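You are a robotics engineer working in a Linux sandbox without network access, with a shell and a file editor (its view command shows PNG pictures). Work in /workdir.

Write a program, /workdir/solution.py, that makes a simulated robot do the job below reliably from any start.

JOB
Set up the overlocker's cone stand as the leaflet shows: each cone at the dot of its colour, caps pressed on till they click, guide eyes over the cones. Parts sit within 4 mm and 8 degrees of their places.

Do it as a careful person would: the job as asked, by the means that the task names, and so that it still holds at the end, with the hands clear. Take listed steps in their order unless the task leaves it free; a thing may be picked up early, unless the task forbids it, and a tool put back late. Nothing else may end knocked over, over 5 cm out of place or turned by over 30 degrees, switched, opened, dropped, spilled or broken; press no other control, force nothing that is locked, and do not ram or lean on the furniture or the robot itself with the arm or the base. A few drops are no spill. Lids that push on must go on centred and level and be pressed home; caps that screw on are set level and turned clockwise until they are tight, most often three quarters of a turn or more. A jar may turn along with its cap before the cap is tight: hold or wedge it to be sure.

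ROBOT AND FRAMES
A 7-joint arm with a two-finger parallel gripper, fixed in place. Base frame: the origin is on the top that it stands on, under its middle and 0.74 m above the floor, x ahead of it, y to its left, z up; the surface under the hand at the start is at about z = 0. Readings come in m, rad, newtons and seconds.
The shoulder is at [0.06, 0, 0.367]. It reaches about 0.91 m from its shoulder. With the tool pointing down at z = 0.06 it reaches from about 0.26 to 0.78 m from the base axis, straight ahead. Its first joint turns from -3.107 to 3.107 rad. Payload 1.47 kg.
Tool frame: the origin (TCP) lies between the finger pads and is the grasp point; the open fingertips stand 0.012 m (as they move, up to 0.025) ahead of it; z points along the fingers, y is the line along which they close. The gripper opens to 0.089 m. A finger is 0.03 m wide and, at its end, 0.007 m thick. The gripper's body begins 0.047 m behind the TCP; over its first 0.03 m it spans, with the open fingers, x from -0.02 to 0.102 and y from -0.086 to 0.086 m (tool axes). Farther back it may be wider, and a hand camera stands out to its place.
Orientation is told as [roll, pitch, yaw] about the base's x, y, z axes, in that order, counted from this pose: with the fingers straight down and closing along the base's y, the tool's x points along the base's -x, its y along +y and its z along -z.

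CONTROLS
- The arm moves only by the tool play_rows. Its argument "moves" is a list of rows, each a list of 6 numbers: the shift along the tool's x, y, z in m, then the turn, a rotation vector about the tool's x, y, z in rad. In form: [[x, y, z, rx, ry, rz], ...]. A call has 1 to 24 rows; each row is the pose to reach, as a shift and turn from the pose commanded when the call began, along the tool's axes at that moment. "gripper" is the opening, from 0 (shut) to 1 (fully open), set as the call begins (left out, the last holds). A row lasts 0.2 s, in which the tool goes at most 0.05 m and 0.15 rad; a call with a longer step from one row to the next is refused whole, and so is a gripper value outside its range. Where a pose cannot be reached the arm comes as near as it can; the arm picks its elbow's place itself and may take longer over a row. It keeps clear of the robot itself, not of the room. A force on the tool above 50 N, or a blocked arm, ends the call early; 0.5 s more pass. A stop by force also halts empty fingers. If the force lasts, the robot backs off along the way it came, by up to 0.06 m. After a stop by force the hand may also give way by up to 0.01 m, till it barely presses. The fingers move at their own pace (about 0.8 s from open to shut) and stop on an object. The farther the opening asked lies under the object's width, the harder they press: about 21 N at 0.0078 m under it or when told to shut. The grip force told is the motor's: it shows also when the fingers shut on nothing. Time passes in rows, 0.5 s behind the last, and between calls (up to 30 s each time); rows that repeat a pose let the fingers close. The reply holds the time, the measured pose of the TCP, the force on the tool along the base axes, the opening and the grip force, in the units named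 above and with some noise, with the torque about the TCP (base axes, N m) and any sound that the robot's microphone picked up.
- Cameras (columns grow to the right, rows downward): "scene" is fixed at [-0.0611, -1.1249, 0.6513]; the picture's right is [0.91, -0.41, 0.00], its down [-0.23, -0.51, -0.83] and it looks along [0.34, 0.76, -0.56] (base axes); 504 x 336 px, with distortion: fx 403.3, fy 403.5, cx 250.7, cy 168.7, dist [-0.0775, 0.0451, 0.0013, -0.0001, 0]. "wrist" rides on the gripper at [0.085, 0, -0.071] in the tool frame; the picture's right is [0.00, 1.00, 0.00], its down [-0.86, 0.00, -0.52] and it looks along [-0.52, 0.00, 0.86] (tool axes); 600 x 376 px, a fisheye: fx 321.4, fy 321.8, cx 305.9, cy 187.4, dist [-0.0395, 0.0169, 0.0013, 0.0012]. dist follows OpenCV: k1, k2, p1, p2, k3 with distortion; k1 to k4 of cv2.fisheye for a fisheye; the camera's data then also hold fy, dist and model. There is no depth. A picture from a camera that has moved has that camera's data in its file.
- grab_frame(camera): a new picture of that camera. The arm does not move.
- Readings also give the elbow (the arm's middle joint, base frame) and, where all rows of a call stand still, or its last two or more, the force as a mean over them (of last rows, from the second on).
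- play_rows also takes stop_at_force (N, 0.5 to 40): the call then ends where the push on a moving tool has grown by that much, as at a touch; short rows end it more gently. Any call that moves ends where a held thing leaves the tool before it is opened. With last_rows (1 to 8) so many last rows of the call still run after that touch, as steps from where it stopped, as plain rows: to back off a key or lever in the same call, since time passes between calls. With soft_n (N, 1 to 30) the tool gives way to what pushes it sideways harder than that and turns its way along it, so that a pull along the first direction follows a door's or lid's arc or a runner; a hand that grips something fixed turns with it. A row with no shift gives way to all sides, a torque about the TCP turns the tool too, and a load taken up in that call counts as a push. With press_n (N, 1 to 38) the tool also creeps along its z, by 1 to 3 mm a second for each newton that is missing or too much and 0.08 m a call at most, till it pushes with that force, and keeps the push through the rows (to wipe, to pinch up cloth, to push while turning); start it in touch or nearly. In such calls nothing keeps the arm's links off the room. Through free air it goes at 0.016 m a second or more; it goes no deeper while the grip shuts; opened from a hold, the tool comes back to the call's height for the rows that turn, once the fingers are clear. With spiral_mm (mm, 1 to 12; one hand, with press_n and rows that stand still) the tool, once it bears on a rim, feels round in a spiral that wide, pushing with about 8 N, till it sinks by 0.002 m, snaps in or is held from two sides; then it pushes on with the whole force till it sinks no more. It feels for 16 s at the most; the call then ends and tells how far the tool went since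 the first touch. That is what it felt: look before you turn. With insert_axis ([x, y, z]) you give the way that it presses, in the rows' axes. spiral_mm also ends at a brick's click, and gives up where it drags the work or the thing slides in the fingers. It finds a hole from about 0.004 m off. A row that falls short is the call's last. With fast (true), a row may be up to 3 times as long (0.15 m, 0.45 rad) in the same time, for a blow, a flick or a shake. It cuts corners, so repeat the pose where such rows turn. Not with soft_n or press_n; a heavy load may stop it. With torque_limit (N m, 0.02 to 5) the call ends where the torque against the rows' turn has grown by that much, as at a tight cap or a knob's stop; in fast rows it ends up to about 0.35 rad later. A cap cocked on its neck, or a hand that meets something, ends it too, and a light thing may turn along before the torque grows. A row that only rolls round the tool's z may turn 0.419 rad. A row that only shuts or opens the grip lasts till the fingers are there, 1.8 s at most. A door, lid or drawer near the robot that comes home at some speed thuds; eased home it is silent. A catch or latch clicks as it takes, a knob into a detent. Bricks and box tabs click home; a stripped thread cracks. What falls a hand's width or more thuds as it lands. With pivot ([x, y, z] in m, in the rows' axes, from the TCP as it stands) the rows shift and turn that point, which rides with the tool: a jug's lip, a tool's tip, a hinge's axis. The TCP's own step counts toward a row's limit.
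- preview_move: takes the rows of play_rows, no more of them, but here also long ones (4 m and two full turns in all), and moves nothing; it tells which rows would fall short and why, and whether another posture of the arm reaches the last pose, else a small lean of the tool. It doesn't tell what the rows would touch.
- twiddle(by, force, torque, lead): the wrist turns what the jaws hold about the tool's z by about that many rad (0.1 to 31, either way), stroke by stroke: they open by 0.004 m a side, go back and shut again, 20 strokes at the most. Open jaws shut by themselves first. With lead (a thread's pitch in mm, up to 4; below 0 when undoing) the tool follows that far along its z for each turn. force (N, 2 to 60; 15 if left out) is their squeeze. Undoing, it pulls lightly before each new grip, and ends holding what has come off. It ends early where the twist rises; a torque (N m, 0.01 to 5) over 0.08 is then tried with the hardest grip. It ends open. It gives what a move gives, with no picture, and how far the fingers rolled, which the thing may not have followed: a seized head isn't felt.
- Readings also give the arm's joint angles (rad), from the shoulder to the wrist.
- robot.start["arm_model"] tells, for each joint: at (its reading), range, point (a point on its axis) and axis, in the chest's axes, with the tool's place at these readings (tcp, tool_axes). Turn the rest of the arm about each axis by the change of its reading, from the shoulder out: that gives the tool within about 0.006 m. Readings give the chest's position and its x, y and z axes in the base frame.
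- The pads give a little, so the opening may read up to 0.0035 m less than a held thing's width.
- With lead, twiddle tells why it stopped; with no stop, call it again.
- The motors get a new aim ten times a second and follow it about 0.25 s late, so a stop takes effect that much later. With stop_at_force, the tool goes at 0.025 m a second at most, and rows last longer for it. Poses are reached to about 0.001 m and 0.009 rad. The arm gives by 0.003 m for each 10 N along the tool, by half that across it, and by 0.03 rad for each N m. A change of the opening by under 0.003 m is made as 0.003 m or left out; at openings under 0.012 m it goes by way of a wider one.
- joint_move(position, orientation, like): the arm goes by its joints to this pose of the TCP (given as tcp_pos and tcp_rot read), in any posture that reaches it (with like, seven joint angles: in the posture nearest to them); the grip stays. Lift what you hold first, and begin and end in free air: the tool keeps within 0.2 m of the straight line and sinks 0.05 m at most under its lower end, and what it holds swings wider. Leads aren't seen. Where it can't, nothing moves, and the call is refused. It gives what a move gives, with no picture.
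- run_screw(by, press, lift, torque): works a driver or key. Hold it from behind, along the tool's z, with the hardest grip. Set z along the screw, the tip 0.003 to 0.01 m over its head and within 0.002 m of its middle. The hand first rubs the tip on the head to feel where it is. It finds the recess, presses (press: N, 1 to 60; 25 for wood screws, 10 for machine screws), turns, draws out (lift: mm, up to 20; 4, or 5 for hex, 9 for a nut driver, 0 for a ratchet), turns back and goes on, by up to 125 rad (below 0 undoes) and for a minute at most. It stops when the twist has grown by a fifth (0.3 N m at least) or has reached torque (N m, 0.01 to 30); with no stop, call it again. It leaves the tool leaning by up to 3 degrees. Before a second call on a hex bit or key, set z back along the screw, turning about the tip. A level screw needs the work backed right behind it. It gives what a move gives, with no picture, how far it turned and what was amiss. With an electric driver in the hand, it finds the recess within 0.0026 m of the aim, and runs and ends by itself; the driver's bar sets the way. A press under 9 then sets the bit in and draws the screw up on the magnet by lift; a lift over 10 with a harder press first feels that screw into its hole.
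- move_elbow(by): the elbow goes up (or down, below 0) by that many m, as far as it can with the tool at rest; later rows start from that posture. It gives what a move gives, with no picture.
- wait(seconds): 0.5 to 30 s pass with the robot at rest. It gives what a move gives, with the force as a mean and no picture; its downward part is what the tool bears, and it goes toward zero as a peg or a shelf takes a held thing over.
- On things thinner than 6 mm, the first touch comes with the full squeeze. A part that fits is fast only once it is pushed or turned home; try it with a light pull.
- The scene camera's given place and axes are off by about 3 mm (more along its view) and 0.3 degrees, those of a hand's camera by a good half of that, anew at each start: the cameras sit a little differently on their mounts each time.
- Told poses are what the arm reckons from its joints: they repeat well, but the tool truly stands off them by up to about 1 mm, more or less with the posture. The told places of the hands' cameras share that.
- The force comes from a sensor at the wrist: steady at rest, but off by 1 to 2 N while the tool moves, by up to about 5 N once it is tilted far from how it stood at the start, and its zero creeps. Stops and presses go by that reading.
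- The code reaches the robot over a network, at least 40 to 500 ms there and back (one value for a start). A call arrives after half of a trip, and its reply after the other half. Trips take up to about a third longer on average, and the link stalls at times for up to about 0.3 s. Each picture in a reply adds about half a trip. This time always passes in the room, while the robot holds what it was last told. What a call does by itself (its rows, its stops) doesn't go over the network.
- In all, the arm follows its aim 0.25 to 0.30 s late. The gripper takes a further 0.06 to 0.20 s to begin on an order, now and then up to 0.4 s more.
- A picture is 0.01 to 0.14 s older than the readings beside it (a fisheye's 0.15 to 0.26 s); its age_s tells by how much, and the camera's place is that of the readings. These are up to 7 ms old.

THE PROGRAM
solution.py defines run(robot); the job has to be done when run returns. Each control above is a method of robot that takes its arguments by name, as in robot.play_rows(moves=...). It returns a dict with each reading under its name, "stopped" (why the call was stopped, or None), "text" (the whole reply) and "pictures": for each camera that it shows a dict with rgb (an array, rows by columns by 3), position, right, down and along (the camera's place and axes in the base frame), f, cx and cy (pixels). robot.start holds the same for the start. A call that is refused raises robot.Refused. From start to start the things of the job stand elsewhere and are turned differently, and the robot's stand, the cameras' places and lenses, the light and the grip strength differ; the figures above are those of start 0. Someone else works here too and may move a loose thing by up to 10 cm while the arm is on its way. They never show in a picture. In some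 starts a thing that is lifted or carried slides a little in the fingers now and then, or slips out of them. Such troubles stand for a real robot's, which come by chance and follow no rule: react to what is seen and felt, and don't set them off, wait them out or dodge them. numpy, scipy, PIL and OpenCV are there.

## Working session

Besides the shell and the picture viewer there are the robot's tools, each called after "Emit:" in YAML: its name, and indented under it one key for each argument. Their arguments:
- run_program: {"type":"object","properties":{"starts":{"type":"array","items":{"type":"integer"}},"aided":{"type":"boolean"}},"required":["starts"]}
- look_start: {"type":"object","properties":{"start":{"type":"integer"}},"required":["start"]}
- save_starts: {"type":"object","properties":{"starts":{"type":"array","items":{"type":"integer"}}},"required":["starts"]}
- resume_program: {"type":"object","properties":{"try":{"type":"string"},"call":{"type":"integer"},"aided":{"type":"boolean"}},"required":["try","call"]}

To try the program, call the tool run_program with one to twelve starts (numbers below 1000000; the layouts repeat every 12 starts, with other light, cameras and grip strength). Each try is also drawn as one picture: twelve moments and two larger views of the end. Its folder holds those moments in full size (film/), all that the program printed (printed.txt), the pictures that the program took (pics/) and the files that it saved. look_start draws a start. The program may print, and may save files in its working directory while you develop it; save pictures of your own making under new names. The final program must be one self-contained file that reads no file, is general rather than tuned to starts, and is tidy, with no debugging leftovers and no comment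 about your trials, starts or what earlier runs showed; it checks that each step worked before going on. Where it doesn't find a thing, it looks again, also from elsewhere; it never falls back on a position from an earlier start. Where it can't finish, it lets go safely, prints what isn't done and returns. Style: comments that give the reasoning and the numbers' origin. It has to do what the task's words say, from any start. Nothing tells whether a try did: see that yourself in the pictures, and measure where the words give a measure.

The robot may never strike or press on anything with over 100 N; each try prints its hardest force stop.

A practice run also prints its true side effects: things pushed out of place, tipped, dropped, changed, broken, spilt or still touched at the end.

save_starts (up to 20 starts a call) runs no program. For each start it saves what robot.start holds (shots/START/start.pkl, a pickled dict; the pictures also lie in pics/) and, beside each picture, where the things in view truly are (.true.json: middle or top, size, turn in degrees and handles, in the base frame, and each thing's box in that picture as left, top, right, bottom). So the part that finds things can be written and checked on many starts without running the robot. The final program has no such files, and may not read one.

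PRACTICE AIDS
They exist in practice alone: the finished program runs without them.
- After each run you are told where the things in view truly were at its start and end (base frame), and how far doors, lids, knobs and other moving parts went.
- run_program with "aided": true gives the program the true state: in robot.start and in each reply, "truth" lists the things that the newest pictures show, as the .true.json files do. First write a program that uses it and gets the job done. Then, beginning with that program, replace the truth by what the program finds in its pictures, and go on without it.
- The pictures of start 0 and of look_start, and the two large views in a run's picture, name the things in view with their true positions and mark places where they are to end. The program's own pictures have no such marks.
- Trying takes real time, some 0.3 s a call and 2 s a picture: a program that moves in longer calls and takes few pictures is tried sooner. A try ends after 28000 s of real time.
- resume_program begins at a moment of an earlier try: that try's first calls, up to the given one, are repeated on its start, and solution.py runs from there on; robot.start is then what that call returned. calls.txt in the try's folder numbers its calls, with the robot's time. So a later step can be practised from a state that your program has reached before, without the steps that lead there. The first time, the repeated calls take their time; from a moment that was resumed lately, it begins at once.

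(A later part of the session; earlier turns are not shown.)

Emit:
run_program:
  starts: [112,113,114,115,116,117,118,119,120,121,122,123]

```text
start 112: the program ran to its end; ended at 1107 s after 562 calls; force stops 0; side effects: none; picture: runs/043_start112/film.png
truly, at the start (base frame, m): felt pad middle [0.282, -0.131, 0.004], turned -91.0 degrees; cone holder middle [0.182, -0.158, 0.019], turned -54.0 degrees; thread cone middle [0.412, -0.531, 0.038], turned -93.0 degrees; felt pad middle [0.323, -0.554, 0.004], turned -102.0 degrees; cone holder middle [0.157, -0.525, 0.019], turned -72.0 degrees; thread cone middle [0.494, -0.628, 0.038], turned -80.0 degrees; felt pad middle [0.274, -0.039, 0.004], turned -119.0 degrees; cone holder middle [0.163, -0.035, 0.019], turned -98.0 degrees; thread cone middle [0.398, -0.153, 0.038], turned -87.0 degrees; felt pad middle [0.275, -0.692, 0.004], turned -68.0 degrees; cone holder middle [0.162, -0.59, 0.019], turned -73.0 degrees; thread cone middle [0.43, -0.05, 0.038], turned -68.0 degrees; mast middle [0.112, -0.742, 0.106], turned -94.0 degrees; thread guide bar middle [0.184, -0.356, 0.009], turned -95.0 degrees; cone cap middle [0.183, 0.077, 0.01], turned -81.0 degrees; cone cap middle [0.362, -0.07, 0.01], turned -106.0 degrees
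truly, at the end (base frame, m): thread cone middle [0.299, -0.243, 0.06], turned -80.0 degrees; thread cone middle [0.298, -0.315, 0.06], turned -92.0 degrees; felt pad middle [0.298, -0.458, 0.018], turned -140.0 degrees; thread cone middle [0.298, -0.387, 0.06], turned -117.0 degrees; thread cone middle [0.297, -0.459, 0.06], turned -117.0 degrees; mast middle [0.34, -0.35, 0.114], turned -90.0 degrees; thread guide bar middle [0.32, -0.35, 0.209], turned -90.0 degrees; cone cap middle [0.298, -0.458, 0.109], turned -171.0 degrees; cone cap middle [0.299, -0.242, 0.109], turned -136.0 degrees; cone cap middle [0.298, -0.386, 0.109], turned -153.0 degrees; cone cap middle [0.299, -0.314, 0.109], turned -172.0 degrees; stand base middle [0.303, -0.35, 0.058], turned -90.0 degrees; leaflet middle [0.576, -0.331, 0.133], turned -85.0 degrees
pad on pin 1: the fingers did not shut on the part
pad on pin 1: the part slipped out
cone on pin 1: the part did not come up with the hand
The cone stand is set up.

start 113: the program ran to its end; ended at 776 s after 476 calls; force stops 0; side effects: none; picture: runs/043_start113/film.png
truly, at the start (base frame, m): felt pad middle [0.59, 0.292, 0.004], turned -145.0 degrees; cone holder middle [0.515, 0.345, 0.019], turned -121.0 degrees; thread cone middle [0.341, -0.093, 0.038], turned -136.0 degrees; felt pad middle [0.25, 0.035, 0.004], turned -142.0 degrees; cone holder middle [0.224, 0.166, 0.019], turned -123.0 degrees; thread cone middle [0.295, -0.158, 0.038], turned -165.0 degrees; felt pad middle [0.638, 0.391, 0.004], turned -134.0 degrees; cone holder middle [0.492, 0.46, 0.019], turned -159.0 degrees; thread cone middle [0.695, 0.17, 0.038], turned -106.0 degrees; felt pad middle [0.232, -0.048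, 0.004], turned -130.0 degrees; cone holder middle [0.157, -0.064, 0.019], turned -126.0 degrees; thread cone middle [0.749, 0.257, 0.038], turned -118.0 degrees; mast middle [0.224, -0.211, 0.106], turned -149.0 degrees; thread guide bar middle [0.374, 0.258, 0.009], turned -132.0 degrees; cone cap middle [0.583, 0.467, 0.01], turned -153.0 degrees; cone cap middle [0.74, 0.464, 0.01], turned -122.0 degrees
truly, at the end (base frame, m): thread cone middle [0.536, 0.183, 0.06], turned -107.0 degrees; thread cone middle [0.485, 0.132, 0.06], turned -120.0 degrees; thread cone middle [0.433, 0.081, 0.06], turned -107.0 degrees; thread cone middle [0.384, 0.03, 0.06], turned -43.0 degrees; mast middle [0.489, 0.077, 0.114], turned -45.0 degrees; thread guide bar middle [0.475, 0.091, 0.209], turned -135.0 degrees; cone cap middle [0.434, 0.081, 0.109], turned 178.0 degrees; cone cap middle [0.383, 0.03, 0.109], turned -76.0 degrees; cone cap middle [0.484, 0.132, 0.109], turned -116.0 degrees; cone cap middle [0.535, 0.183, 0.109], turned -133.0 degrees; stand base middle [0.463, 0.103, 0.058], turned -135.0 degrees; leaflet middle [0.617, -0.133, 0.133], turned -142.0 degrees
bar: the part did not come up with the hand
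The cone stand is set up.

start 114: the program ran to its end; ended at 743 s after 456 calls; force stops 0; side effects: none; picture: runs/043_start114/film.png
truly, at the start (base frame, m): felt pad middle [0.364, -0.073, 0.004], turned -37.0 degrees; cone holder middle [0.253, -0.066, 0.019], turned -16.0 degrees; thread cone middle [0.734, -0.203, 0.038], turned -64.0 degrees; felt pad middle [0.647, -0.287, 0.004], turned -72.0 degrees; cone holder middle [0.565, -0.387, 0.019], turned -48.0 degrees; thread cone middle [0.824, -0.29, 0.038], turned -78.0 degrees; felt pad middle [0.386, 0.079, 0.004], turned -34.0 degrees; cone holder middle [0.28, 0.016, 0.019], turned -45.0 degrees; thread cone middle [0.486, 0.104, 0.038], turned -45.0 degrees; felt pad middle [0.734, -0.313, 0.004], turned -46.0 degrees; cone holder middle [0.679, -0.356, 0.019], turned -26.0 degrees; thread cone middle [0.435, 0.227, 0.038], turned -10.0 degrees; mast middle [0.716, -0.493, 0.106], turned -80.0 degrees; thread guide bar middle [0.462, -0.253, 0.009], turned -37.0 degrees; cone cap middle [0.16, -0.08, 0.01], turned -54.0 degrees; cone cap middle [0.205, 0.118, 0.01], turned -67.0 degrees
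truly, at the end (base frame, m): thread cone middle [0.453, -0.031, 0.06], turned -51.0 degrees; thread cone middle [0.505, -0.082, 0.06], turned -18.0 degrees; thread cone middle [0.556, -0.133, 0.06], turned -74.0 degrees; felt pad middle [0.606, -0.183, 0.018], turned -57.0 degrees; thread cone middle [0.607, -0.184, 0.06], turned -55.0 degrees; mast middle [0.559, -0.077, 0.114], turned -45.0 degrees; thread guide bar middle [0.545, -0.091, 0.209], turned -45.0 degrees; cone cap middle [0.504, -0.081, 0.109], turned -40.0 degrees; cone cap middle [0.555, -0.132, 0.109], turned -123.0 degrees; cone cap middle [0.606, -0.183, 0.109], turned -74.0 degrees; cone cap middle [0.453, -0.03, 0.109], turned -66.0 degrees; stand base middle [0.533, -0.103, 0.058], turned -45.0 degrees; leaflet middle [0.785, 0.03, 0.133], turned -54.0 degrees
pad on pin 3: the fingers did not shut on the part
The cone stand is set up.

start 115: the program ran to its end; ended at 748 s after 422 calls; force stops 0; side effects: none; picture: runs/043_start115/film.png
truly, at the start (base frame, m): felt pad middle [0.321, -0.033, 0.004], turned -26.0 degrees; cone holder middle [0.249, -0.064, 0.019], turned -75.0 degrees; thread cone middle [0.73, -0.192, 0.038], turned -63.0 degrees; felt pad middle [0.656, -0.26, 0.004], turned -50.0 degrees; cone holder middle [0.544, -0.331, 0.019], turned -16.0 degrees; thread cone middle [0.819, -0.287, 0.038], turned -68.0 degrees; felt pad middle [0.328, 0.082, 0.004], turned -25.0 degrees; cone holder middle [0.25, 0.047, 0.019], turned -66.0 degrees; thread cone middle [0.423, 0.11, 0.038], turned -51.0 degrees; felt pad middle [0.767, -0.362, 0.004], turned -18.0 degrees; cone holder middle [0.628, -0.349, 0.019], turned -73.0 degrees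; thread cone middle [0.408, 0.202, 0.038], turned -45.0 degrees; mast middle [0.728, -0.454, 0.106], turned -81.0 degrees; thread guide bar middle [0.442, -0.192, 0.009], turned -50.0 degrees; cone cap middle [0.208, -0.008, 0.01], turned -47.0 degrees; cone cap middle [0.356, 0.162, 0.01], turned -55.0 degrees
truly, at the end (base frame, m): thread cone middle [0.454, -0.029, 0.06], turned -49.0 degrees; felt pad middle [0.504, -0.081, 0.018], turned -53.0 degrees; thread cone middle [0.505, -0.08, 0.06], turned -113.0 degrees; felt pad middle [0.606, -0.182, 0.018], turned -118.0 degrees; thread cone middle [0.555, -0.131, 0.06], turned -81.0 degrees; felt pad middle [0.556, -0.132, 0.018], turned -28.0 degrees; thread cone middle [0.607, -0.183, 0.06], turned -91.0 degrees; mast middle [0.559, -0.077, 0.114], turned -135.0 degrees; thread guide bar middle [0.545, -0.091, 0.209], turned -45.0 degrees; cone cap middle [0.504, -0.081, 0.109], turned -61.0 degrees; cone cap middle [0.453, -0.03, 0.109], turned -84.0 degrees; cone cap middle [0.606, -0.183, 0.109], turned -119.0 degrees; cone cap middle [0.555, -0.132, 0.109], turned -106.0 degrees; stand base middle [0.533, -0.103, 0.058], turned -45.0 degrees; leaflet middle [0.748, 0.03, 0.133], turned -50.0 degrees
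The cone stand is set up.

start 116: the program ran to its end; ended at 691 s after 418 calls; force stops 0; side effects: none; picture: runs/043_start116/film.png
truly, at the start (base frame, m): felt pad middle [0.323, 0.004, 0.004], turned -66.0 degrees; cone holder middle [0.344, -0.079, 0.019], turned -19.0 degrees; thread cone middle [0.737, -0.191, 0.038], turned -33.0 degrees; felt pad middle [0.689, -0.271, 0.004], turned -57.0 degrees; cone holder middle [0.627, -0.353, 0.019], turned -49.0 degrees; thread cone middle [0.784, -0.261, 0.038], turned -39.0 degrees; felt pad middle [0.338, 0.129, 0.004], turned -62.0 degrees; cone holder middle [0.229, 0.021, 0.019], turned -11.0 degrees; thread cone middle [0.426, 0.089, 0.038], turned -36.0 degrees; felt pad middle [0.707, -0.373, 0.004], turned -40.0 degrees; cone holder middle [0.552, -0.42, 0.019], turned -41.0 degrees; thread cone middle [0.457, 0.184, 0.038], turned -26.0 degrees; mast middle [0.765, -0.464, 0.106], turned -34.0 degrees; thread guide bar middle [0.46, -0.252, 0.009], turned -69.0 degrees; cone cap middle [0.206, -0.065, 0.01], turned -35.0 degrees; cone cap middle [0.207, 0.098, 0.01], turned -28.0 degrees
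truly, at the end (base frame, m): felt pad middle [0.453, -0.03, 0.018], turned -84.0 degrees; thread cone middle [0.454, -0.031, 0.06], turned -17.0 degrees; felt pad middle [0.504, -0.081, 0.018], turned -63.0 degrees; thread cone middle [0.504, -0.082, 0.06], turned -39.0 degrees; felt pad middle [0.606, -0.183, 0.018], turned -99.0 degrees; thread cone middle [0.556, -0.132, 0.06], turned -67.0 degrees; felt pad middle [0.555, -0.132, 0.018], turned -5.0 degrees; thread cone middle [0.607, -0.184, 0.06], turned -71.0 degrees; mast middle [0.559, -0.077, 0.114], turned -45.0 degrees; thread guide bar middle [0.545, -0.091, 0.209], turned -45.0 degrees; cone cap middle [0.453, -0.03, 0.109], turned -6.0 degrees; cone cap middle [0.555, -0.132, 0.109], turned -72.0 degrees; cone cap middle [0.504, -0.081, 0.109], turned -72.0 degrees; cone cap middle [0.606, -0.183, 0.109], turned -93.0 degrees; stand base middle [0.533, -0.103, 0.058], turned -45.0 degrees; leaflet middle [0.733, 0.072, 0.133], turned -55.0 degrees
The cone stand is set up.

start 117: the program ran to its end; ended at 803 s after 493 calls; force stops 0; side effects: none; picture: runs/043_start117/film.png
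truly, at the start (base frame, m): felt pad middle [0.658, -0.138, 0.004], turned 173.0 degrees; cone holder middle [0.573, -0.004, 0.019], turned -174.0 degrees; thread cone middle [0.243, -0.386, 0.038], turned -174.0 degrees; felt pad middle [0.231, -0.186, 0.004], turned -152.0 degrees; cone holder middle [0.222, -0.088, 0.019], turned -172.0 degrees; thread cone middle [0.166, -0.276, 0.038], turned 178.0 degrees; felt pad middle [0.756, -0.162, 0.004], turned -165.0 degrees; cone holder middle [0.643, -0.066, 0.019], turned -149.0 degrees; thread cone middle [0.679, -0.274, 0.038], turned 176.0 degrees; felt pad middle [0.14, -0.185, 0.004], turned 161.0 degrees; cone holder middle [0.151, -0.072, 0.019], turned 172.0 degrees; thread cone middle [0.788, -0.259, 0.038], turned 176.0 degrees; mast middle [-0.005, -0.21, 0.106], turned -173.0 degrees; thread guide bar middle [0.393, -0.041, 0.009], turned -168.0 degrees; cone cap middle [0.733, -0.061, 0.01], turned -141.0 degrees; cone cap middle [0.825, -0.03, 0.01], turned 166.0 degrees
truly, at the end (base frame, m): thread cone middle [0.557, -0.199, 0.06], turned 171.0 degrees; thread cone middle [0.485, -0.2, 0.06], turned -137.0 degrees; thread cone middle [0.415, -0.199, 0.06], turned 176.0 degrees; thread cone middle [0.342, -0.2, 0.06], turned -138.0 degrees; mast middle [0.45, -0.241, 0.114], turned -90.0 degrees; thread guide bar middle [0.45, -0.221, 0.209], turned 180.0 degrees; cone cap middle [0.558, -0.199, 0.109], turned -157.0 degrees; cone cap middle [0.342, -0.199, 0.109], turned -163.0 degrees; cone cap middle [0.414, -0.199, 0.109], turned -109.0 degrees; cone cap middle [0.486, -0.199, 0.109], turned -161.0 degrees; leaflet middle [0.51, -0.451, 0.133], turned -178.0 degrees; stand base middle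 [0.45, -0.204, 0.058], turned 180.0 degrees
holder on pin 3: the fingers did not shut on the part
bar: the part slipped out
The cone stand is set up.

start 118: the program ran to its end; ended at 835 s after 494 calls; force stops 0; side effects: none; picture: runs/043_start118/film.png
truly, at the start (base frame, m): felt pad middle [0.554, 0.369, 0.004], turned -136.0 degrees; cone holder middle [0.489, 0.44, 0.019], turned -161.0 degrees; thread cone middle [0.384, -0.039, 0.038], turned -114.0 degrees; felt pad middle [0.297, 0.051, 0.004], turned -133.0 degrees; cone holder middle [0.247, 0.118, 0.019], turned -112.0 degrees; thread cone middle [0.311, -0.093, 0.038], turned -159.0 degrees; felt pad middle [0.648, 0.382, 0.004], turned -118.0 degrees; cone holder middle [0.606, 0.436, 0.019], turned -163.0 degrees; thread cone middle [0.672, 0.27, 0.038], turned -123.0 degrees; felt pad middle [0.243, -0.046, 0.004], turned -140.0 degrees; cone holder middle [0.16, -0.001, 0.019], turned -137.0 degrees; thread cone middle [0.73, 0.335, 0.038], turned -139.0 degrees; mast middle [0.232, -0.145, 0.106], turned -132.0 degrees; thread guide bar middle [0.347, 0.259, 0.009], turned -117.0 degrees; cone cap middle [0.51, 0.547, 0.01], turned -107.0 degrees; cone cap middle [0.619, 0.567, 0.01], turned -114.0 degrees
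truly, at the end (base frame, m): felt pad middle [0.535, 0.254, 0.018], turned -82.0 degrees; thread cone middle [0.536, 0.253, 0.06], turned -100.0 degrees; felt pad middle [0.484, 0.203, 0.018], turned -94.0 degrees; thread cone middle [0.484, 0.202, 0.06], turned -54.0 degrees; felt pad middle [0.383, 0.101, 0.018], turned -112.0 degrees; thread cone middle [0.434, 0.153, 0.06], turned -138.0 degrees; felt pad middle [0.433, 0.152, 0.018], turned 178.0 degrees; thread cone middle [0.382, 0.101, 0.06], turned -79.0 degrees; mast middle [0.489, 0.148, 0.114], turned -45.0 degrees; thread guide bar middle [0.474, 0.163, 0.209], turned -135.0 degrees; cone cap middle [0.484, 0.203, 0.109], turned -121.0 degrees; cone cap middle [0.383, 0.101, 0.109], turned -69.0 degrees; cone cap middle [0.535, 0.254, 0.109], turned -164.0 degrees; cone cap middle [0.433, 0.152, 0.109], turned 154.0 degrees; leaflet middle [0.668, 0.053, 0.133], turned -137.0 degrees; stand base middle [0.462, 0.174, 0.058], turned -135.0 degrees
pad on pin 1: the part slipped out
cone on pin 2: a part is not where it was
The cone stand is set up.

start 119: the program ran to its end; ended at 887 s after 461 calls; force stops 0; side effects: none; picture: runs/043_start119/film.png
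truly, at the start (base frame, m): felt pad middle [0.355, -0.129, 0.004], turned -63.0 degrees; cone holder middle [0.21, -0.123, 0.019], turned -80.0 degrees; thread cone middle [0.439, -0.451, 0.038], turned -57.0 degrees; felt pad middle [0.194, -0.553, 0.004], turned -104.0 degrees; cone holder middle [0.121, -0.57, 0.019], turned -118.0 degrees; thread cone middle [0.426, -0.583, 0.038], turned -95.0 degrees; felt pad middle [0.353, -0.011, 0.004], turned -99.0 degrees; cone holder middle [0.134, -0.169, 0.019], turned -83.0 degrees; thread cone middle [0.474, -0.131, 0.038], turned -56.0 degrees; felt pad middle [0.284, -0.619, 0.004], turned -59.0 degrees; cone holder middle [0.161, -0.64, 0.019], turned -87.0 degrees; thread cone middle [0.477, -0.041, 0.038], turned -112.0 degrees; mast middle [0.215, -0.736, 0.106], turned -88.0 degrees; thread guide bar middle [0.151, -0.344, 0.009], turned -64.0 degrees; cone cap middle [0.217, -0.032, 0.01], turned -125.0 degrees; cone cap middle [0.198, 0.057, 0.01], turned -125.0 degrees
truly, at the end (base frame, m): felt pad middle [0.299, -0.242, 0.018], turned -70.0 degrees; thread cone middle [0.3, -0.242, 0.06], turned -57.0 degrees; thread cone middle [0.3, -0.314, 0.06], turned -94.0 degrees; felt pad middle [0.299, -0.458, 0.018], turned -179.0 degrees; thread cone middle [0.3, -0.386, 0.06], turned -101.0 degrees; thread cone middle [0.3, -0.459, 0.06], turned -173.0 degrees; mast middle [0.341, -0.35, 0.114], turned -90.0 degrees; thread guide bar middle [0.321, -0.35, 0.209], turned -90.0 degrees; cone cap middle [0.299, -0.242, 0.109], turned -155.0 degrees; cone cap middle [0.299, -0.386, 0.109], turned -174.0 degrees; cone cap middle [0.299, -0.458, 0.109], turned 147.0 degrees; cone cap middle [0.299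, -0.314, 0.109], turned -120.0 degrees; stand base middle [0.304, -0.35, 0.058], turned -90.0 degrees; leaflet middle [0.602, -0.427, 0.133], turned -94.0 degrees; mast rest middle [0.215, -0.736, 0.015], turned -88.0 degrees
pad on pin 3: the fingers did not shut on the part
The cone stand is set up.

start 120: the program ran to its end; ended at 826 s after 432 calls; force stops 0; side effects: none; picture: runs/043_start120/film.png
truly, at the start (base frame, m): felt pad middle [0.31, -0.124, 0.004], turned -84.0 degrees; cone holder middle [0.196, -0.13, 0.019], turned -74.0 degrees; thread cone middle [0.434, -0.571, 0.038], turned -67.0 degrees; felt pad middle [0.256, -0.56, 0.004], turned -80.0 degrees; cone holder middle [0.189, -0.51, 0.019], turned -78.0 degrees; thread cone middle [0.423, -0.684, 0.038], turned -102.0 degrees; felt pad middle [0.253, -0.017, 0.004], turned -67.0 degrees; cone holder middle [0.121, -0.15, 0.019], turned -77.0 degrees; thread cone middle [0.444, -0.154, 0.038], turned -120.0 degrees; felt pad middle [0.296, -0.681, 0.004], turned -91.0 degrees; cone holder middle [0.12, -0.607, 0.019], turned -57.0 degrees; thread cone middle [0.457, -0.027, 0.038], turned -72.0 degrees; mast middle [0.172, -0.709, 0.106], turned -91.0 degrees; thread guide bar middle [0.126, -0.343, 0.009], turned -113.0 degrees; cone cap middle [0.177, -0.034, 0.01], turned -94.0 degrees; cone cap middle [0.17, 0.045, 0.01], turned -64.0 degrees
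truly, at the end (base frame, m): thread cone middle [0.3, -0.243, 0.06], turned -53.0 degrees; felt pad middle [0.299, -0.314, 0.018], turned -58.0 degrees; thread cone middle [0.299, -0.315, 0.06], turned -117.0 degrees; felt pad middle [0.299, -0.458, 0.018], turned -119.0 degrees; thread cone middle [0.299, -0.387, 0.06], turned -164.0 degrees; felt pad middle [0.299, -0.386, 0.018], turned -81.0 degrees; thread cone middle [0.299, -0.459, 0.06], turned -133.0 degrees; mast middle [0.341, -0.35, 0.114], turned -90.0 degrees; thread guide bar middle [0.32, -0.351, 0.209], turned -90.0 degrees; cone cap middle [0.299, -0.314, 0.109], turned -138.0 degrees; cone cap middle [0.299, -0.458, 0.109], turned -139.0 degrees; cone cap middle [0.299, -0.386, 0.109], turned -137.0 degrees; cone cap middle [0.299, -0.242, 0.109], turned -109.0 degrees; stand base middle [0.304, -0.35, 0.058], turned -90.0 degrees; leaflet middle [0.609, -0.418, 0.133], turned -88.0 degrees; mast rest middle [0.172, -0.709, 0.015], turned -91.0 degrees
The cone stand is set up.

start 121: the program ran to its end; ended at 966 s after 447 calls; force stops 0; side effects: none; picture: runs/043_start121/film.png
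truly, at the start (base frame, m): felt pad middle [0.545, 0.243, 0.004], turned -151.0 degrees; cone holder middle [0.517, 0.313, 0.019], turned -115.0 degrees; thread cone middle [0.398, -0.208, 0.038], turned -151.0 degrees; felt pad middle [0.31, -0.089, 0.004], turned -133.0 degrees; cone holder middle [0.255, -0.038, 0.019], turned -168.0 degrees; thread cone middle [0.303, -0.255, 0.038], turned -145.0 degrees; felt pad middle [0.681, 0.271, 0.004], turned -160.0 degrees; cone holder middle [0.631, 0.326, 0.019], turned -164.0 degrees; thread cone middle [0.667, 0.146, 0.038], turned -120.0 degrees; felt pad middle [0.341, -0.162, 0.004], turned -134.0 degrees; cone holder middle [0.206, -0.105, 0.019], turned -166.0 degrees; thread cone middle [0.736, 0.194, 0.038], turned -150.0 degrees; mast middle [0.181, -0.222, 0.106], turned -140.0 degrees; thread guide bar middle [0.337, 0.134, 0.009], turned -143.0 degrees; cone cap middle [0.603, 0.451, 0.01], turned -136.0 degrees; cone cap middle [0.675, 0.381, 0.01], turned -126.0 degrees
truly, at the end (base frame, m): felt pad middle [0.536, 0.113, 0.018], turned -156.0 degrees; thread cone middle [0.535, 0.113, 0.06], turned -90.0 degrees; thread cone middle [0.485, 0.062, 0.06], turned -85.0 degrees; felt pad middle [0.383, -0.04, 0.018], turned -159.0 degrees; thread cone middle [0.434, 0.011, 0.06], turned -135.0 degrees; thread cone middle [0.382, -0.04, 0.06], turned -166.0 degrees; mast middle [0.489, 0.006, 0.114], turned -45.0 degrees; thread guide bar middle [0.475, 0.021, 0.209], turned -135.0 degrees; cone cap middle [0.383, -0.04, 0.109], turned 164.0 degrees; cone cap middle [0.434, 0.011, 0.109], turned -126.0 degrees; cone cap middle [0.535, 0.113, 0.109], turned -178.0 degrees; cone cap middle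 [0.484, 0.062, 0.109], turned -119.0 degrees; leaflet middle [0.693, -0.117, 0.133], turned -141.0 degrees; stand base middle [0.463, 0.033, 0.058], turned -135.0 degrees
cone on pin 1: a part is not where it was
The cone stand is set up.

start 122: the program ran to its end; ended at 808 s after 424 calls; force stops 0; side effects: none; picture: runs/043_start122/film.png
truly, at the start (base frame, m): felt pad middle [0.385, 0.02, 0.004], turned -45.0 degrees; cone holder middle [0.284, -0.051, 0.019], turned -25.0 degrees; thread cone middle [0.749, -0.214, 0.038], turned -37.0 degrees; felt pad middle [0.542, -0.269, 0.004], turned -82.0 degrees; cone holder middle [0.651, -0.323, 0.019], turned -51.0 degrees; thread cone middle [0.807, -0.293, 0.038], turned -22.0 degrees; felt pad middle [0.327, 0.117, 0.004], turned -70.0 degrees; cone holder middle [0.215, -0.027, 0.019], turned -63.0 degrees; thread cone middle [0.441, 0.082, 0.038], turned -51.0 degrees; felt pad middle [0.704, -0.286, 0.004], turned -57.0 degrees; cone holder middle [0.629, -0.391, 0.019], turned -80.0 degrees; thread cone middle [0.417, 0.213, 0.038], turned -57.0 degrees; mast middle [0.692, -0.502, 0.106], turned -55.0 degrees; thread guide bar middle [0.381, -0.181, 0.009], turned -19.0 degrees; cone cap middle [0.188, 0.079, 0.01], turned -37.0 degrees; cone cap middle [0.21, 0.2, 0.01], turned -34.0 degrees
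truly, at the end (base frame, m): thread cone middle [0.453, -0.031, 0.06], turned -21.0 degrees; thread cone middle [0.504, -0.082, 0.06], turned -67.0 degrees; felt pad middle [0.606, -0.183, 0.018], turned -99.0 degrees; thread cone middle [0.556, -0.133, 0.06], turned -82.0 degrees; thread cone middle [0.607, -0.184, 0.06], turned -117.0 degrees; mast middle [0.559, -0.077, 0.114], turned -45.0 degrees; thread guide bar middle [0.545, -0.092, 0.209], turned -45.0 degrees; cone cap middle [0.504, -0.081, 0.109], turned -81.0 degrees; cone cap middle [0.606, -0.183, 0.109], turned -124.0 degrees; cone cap middle [0.453, -0.03, 0.109], turned -53.0 degrees; cone cap middle [0.555, -0.132, 0.109], turned -92.0 degrees; stand base middle [0.533, -0.103, 0.058], turned -45.0 degrees; leaflet middle [0.683, 0.102, 0.133], turned -43.0 degrees
The cone stand is set up.

start 123: the program ran to its end; ended at 932 s after 526 calls; force stops 0; side effects: none; picture: runs/043_start123/film.png
truly, at the start (base frame, m): felt pad middle [0.314, -0.14, 0.004], turned -93.0 degrees; cone holder middle [0.071, -0.204, 0.019], turned -127.0 degrees; thread cone middle [0.364, -0.569, 0.038], turned -118.0 degrees; felt pad middle [0.268, -0.579, 0.004], turned -84.0 degrees; cone holder middle [0.142, -0.591, 0.019], turned -112.0 degrees; thread cone middle [0.431, -0.673, 0.038], turned -89.0 degrees; felt pad middle [0.266, -0.034, 0.004], turned -107.0 degrees; cone holder middle [0.159, -0.057, 0.019], turned -79.0 degrees; thread cone middle [0.418, -0.237, 0.038], turned -80.0 degrees; felt pad middle [0.343, -0.648, 0.004], turned -90.0 degrees; cone holder middle [0.067, -0.519, 0.019], turned -57.0 degrees; thread cone middle [0.42, -0.143, 0.038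], turned -94.0 degrees; mast middle [0.288, -0.757, 0.106], turned -84.0 degrees; thread guide bar middle [0.201, -0.409, 0.009], turned -89.0 degrees; cone cap middle [0.179, 0.082, 0.01], turned -76.0 degrees; cone cap middle [0.151, 0.0, 0.01], turned -105.0 degrees
truly, at the end (base frame, m): felt pad middle [0.299, -0.242, 0.018], turned -102.0 degrees; thread cone middle [0.299, -0.243, 0.06], turned -103.0 degrees; felt pad middle [0.299, -0.314, 0.018], turned -77.0 degrees; thread cone middle [0.299, -0.314, 0.06], turned -105.0 degrees; felt pad middle [0.299, -0.458, 0.018], turned -162.0 degrees; thread cone middle [0.3, -0.385, 0.06], turned -110.0 degrees; felt pad middle [0.299, -0.386, 0.018], turned -110.0 degrees; thread cone middle [0.299, -0.459, 0.06], turned -139.0 degrees; mast middle [0.341, -0.35, 0.114], turned -90.0 degrees; thread guide bar middle [0.321, -0.35, 0.209], turned -91.0 degrees; cone cap middle [0.299, -0.458, 0.109], turned -166.0 degrees; cone cap middle [0.299, -0.314, 0.109], turned -165.0 degrees; cone cap middle [0.299, -0.386, 0.109], turned -161.0 degrees; cone cap middle [0.299, -0.242, 0.109], turned -106.0 degrees; stand base middle [0.304, -0.35, 0.058], turned -90.0 degrees; leaflet middle [0.578, -0.388, 0.133], turned -93.0 degrees
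cap on pin 3: the part slipped out
bar: the hand did not get down to the part
The cone stand is set up.
```

```bash
cd /workdir; ls runs/043_start112/film; python3 - <<'E'
import cv2,glob,numpy as np
sc,wr=[],[]
for s in range(112,124):
    im=cv2.imread(sorted(glob.glob(f'runs/043_start{s}/film/*.png'))[-1]); im=cv2.resize(im,(440,293),interpolation=cv2.INTER_AREA)
    cv2.putText(im,str(s),(4,20),0,0.7,(0,0,255),2); sc.append(im)
    p=sorted(glob.glob(f'runs/043_start{s}/pics/*wrist.png'),key=lambda f:int(f.split('/')[-1].split('_')[0]))[-2:]
    ims=[cv2.imread(f)[20:290,130:470] for f in p]
    for i in ims: pass
    w=np.hstack(ims).copy(); cv2.putText(w,str(s),(4,20),0,0.7,(0,0,255),2); wr.append(w)
cv2.imwrite('/tmp/end_scene.png',np.vstack([np.hstack(sc[i:i+4]) for i in (0,4,8)]))
cv2.imwrite('/tmp/end_wrist.png',np.vstack([np.hstack(wr[i:i+3]) for i in (0,3,6,9)]))
E
md5sum solution.py runs/043_start123/solution.py; grep -hi "hardest\|force" runs/043_*/printed.txt | head
```

```text
00_0s.png
01_26s.png
02_80s.png
03_134s.png
04_189s.png
05_266s.png
06_368s.png
07_508s.png
08_666s.png
09_823s.png
10_963s.png
11_1107s.png
1cf0fbce392479c13d6d9db813d29d5d  solution.py
1cf0fbce392479c13d6d9db813d29d5d  runs/043_start123/solution.py
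```

View /tmp/end_scene.png

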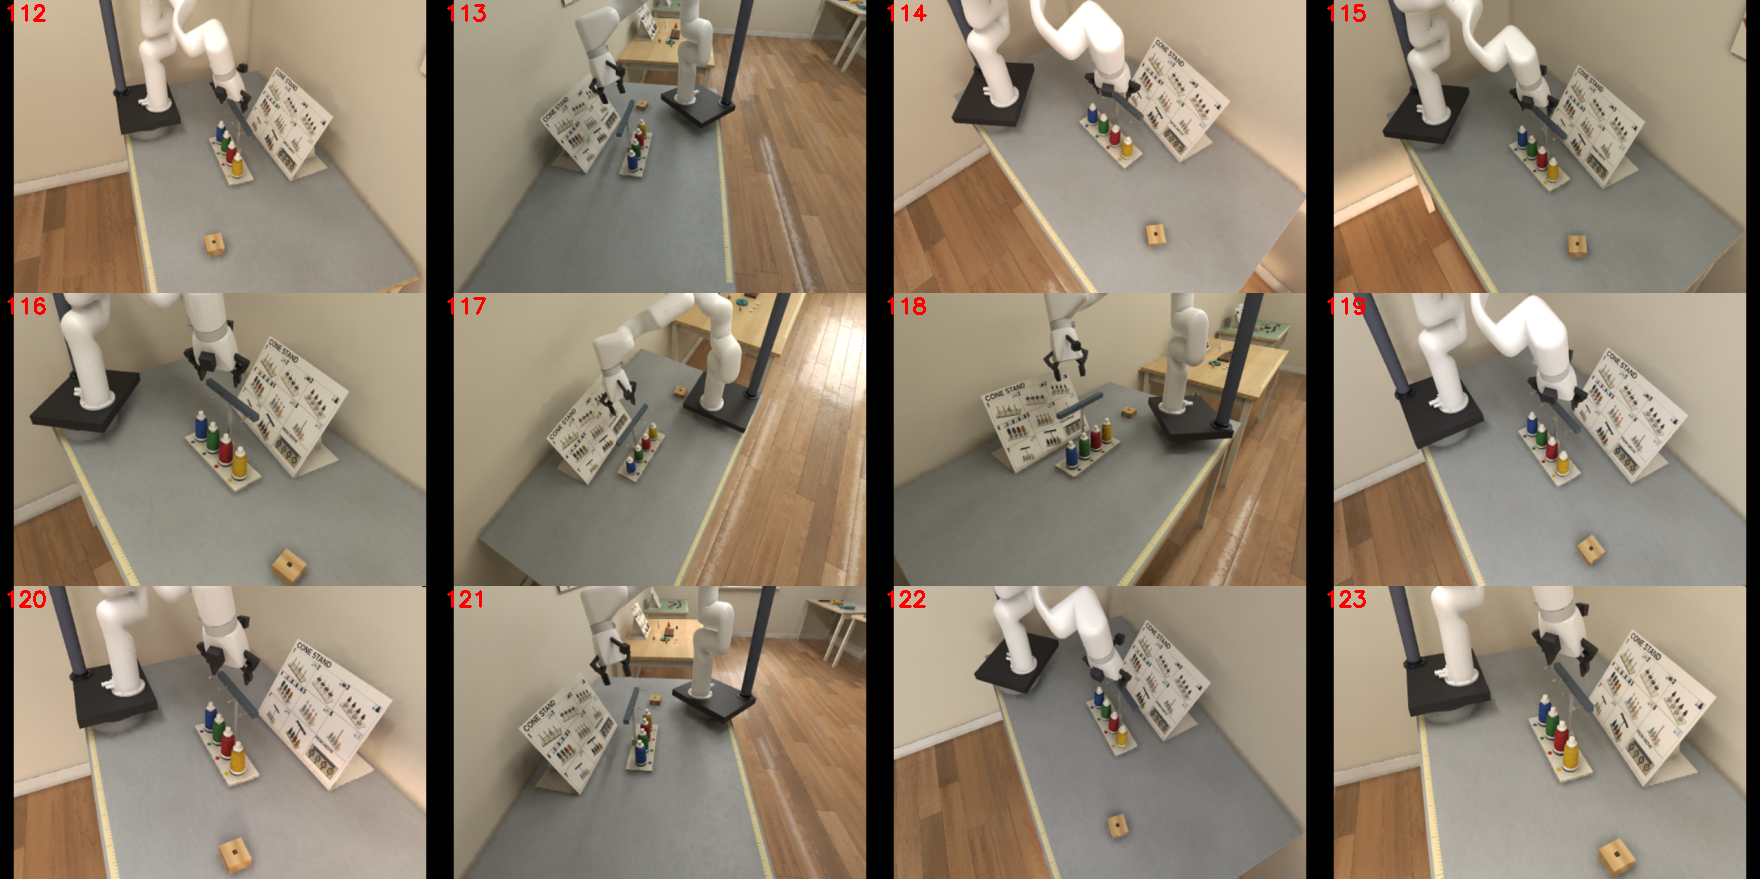

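View /tmp/end_wrist.png

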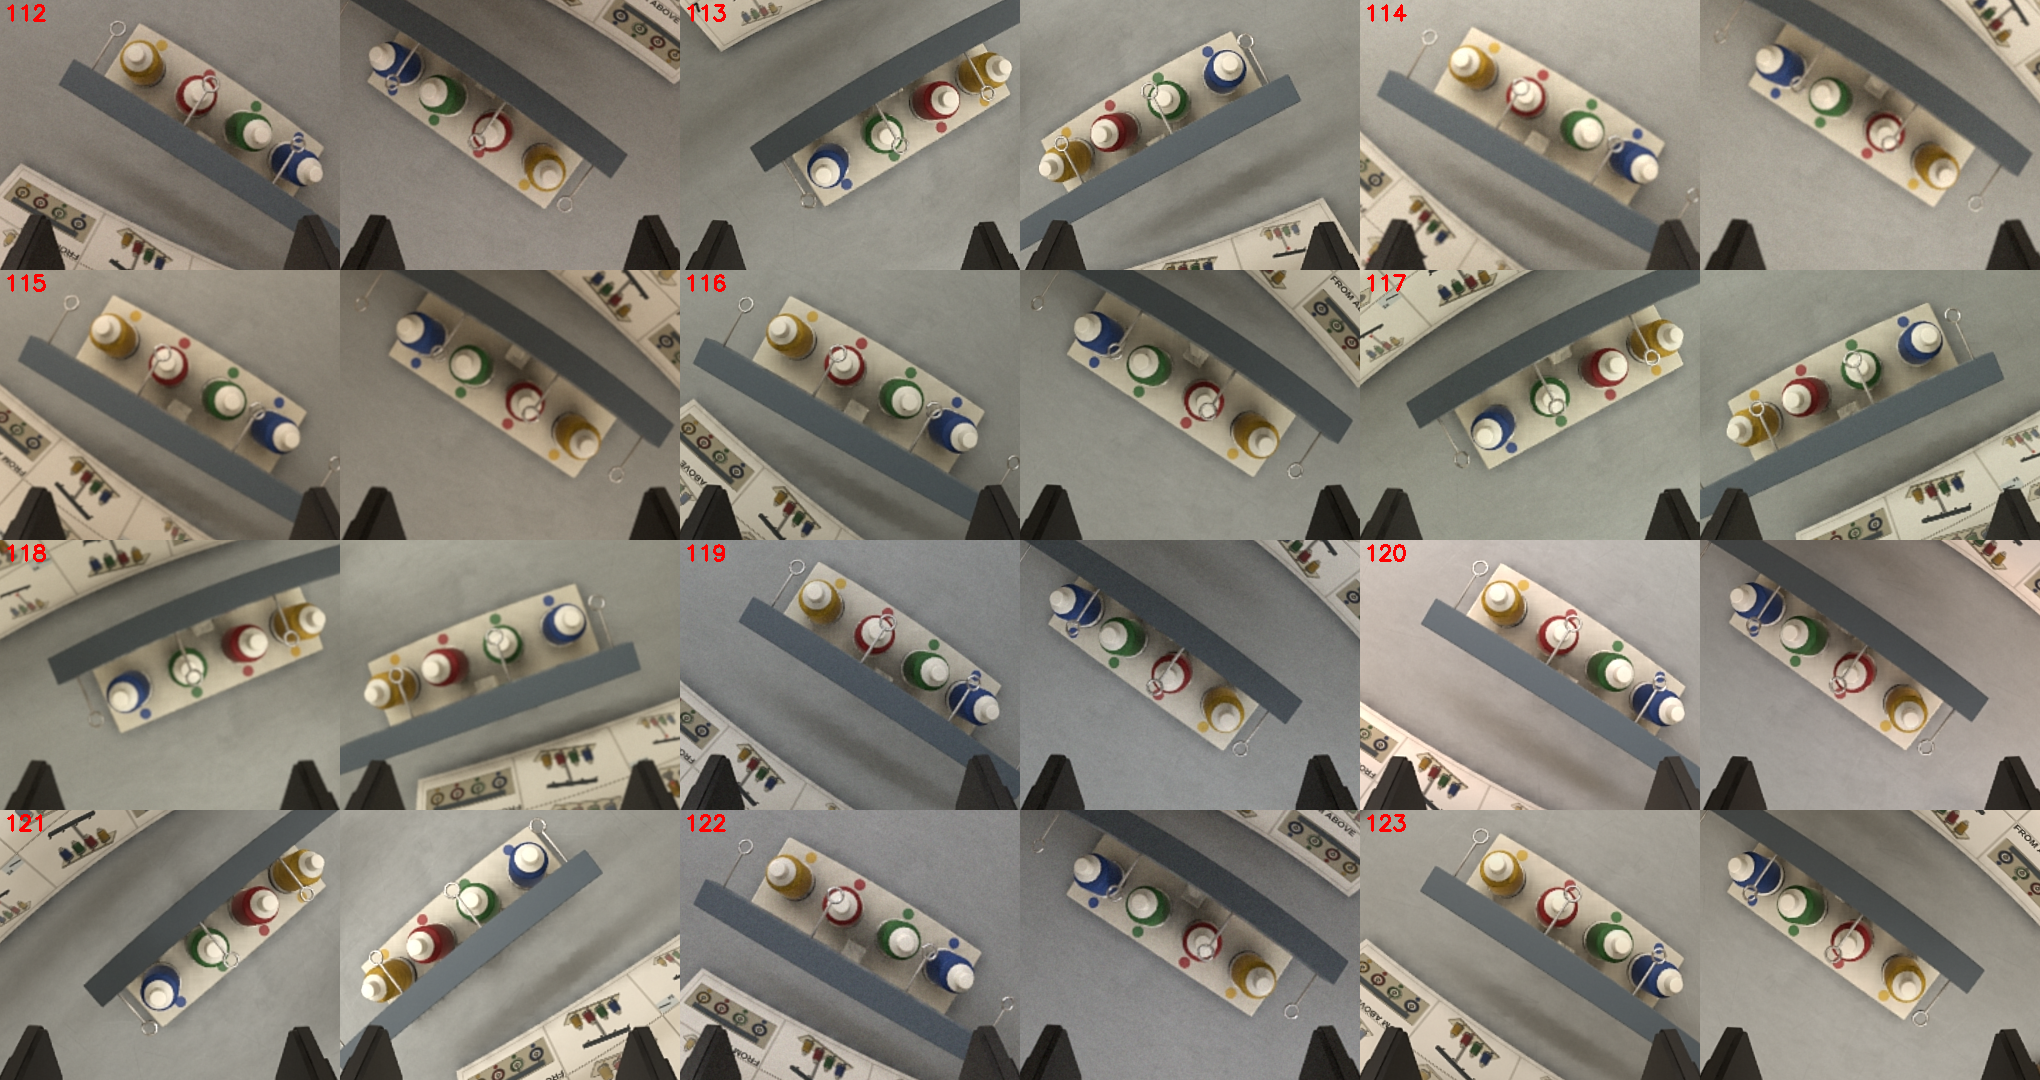

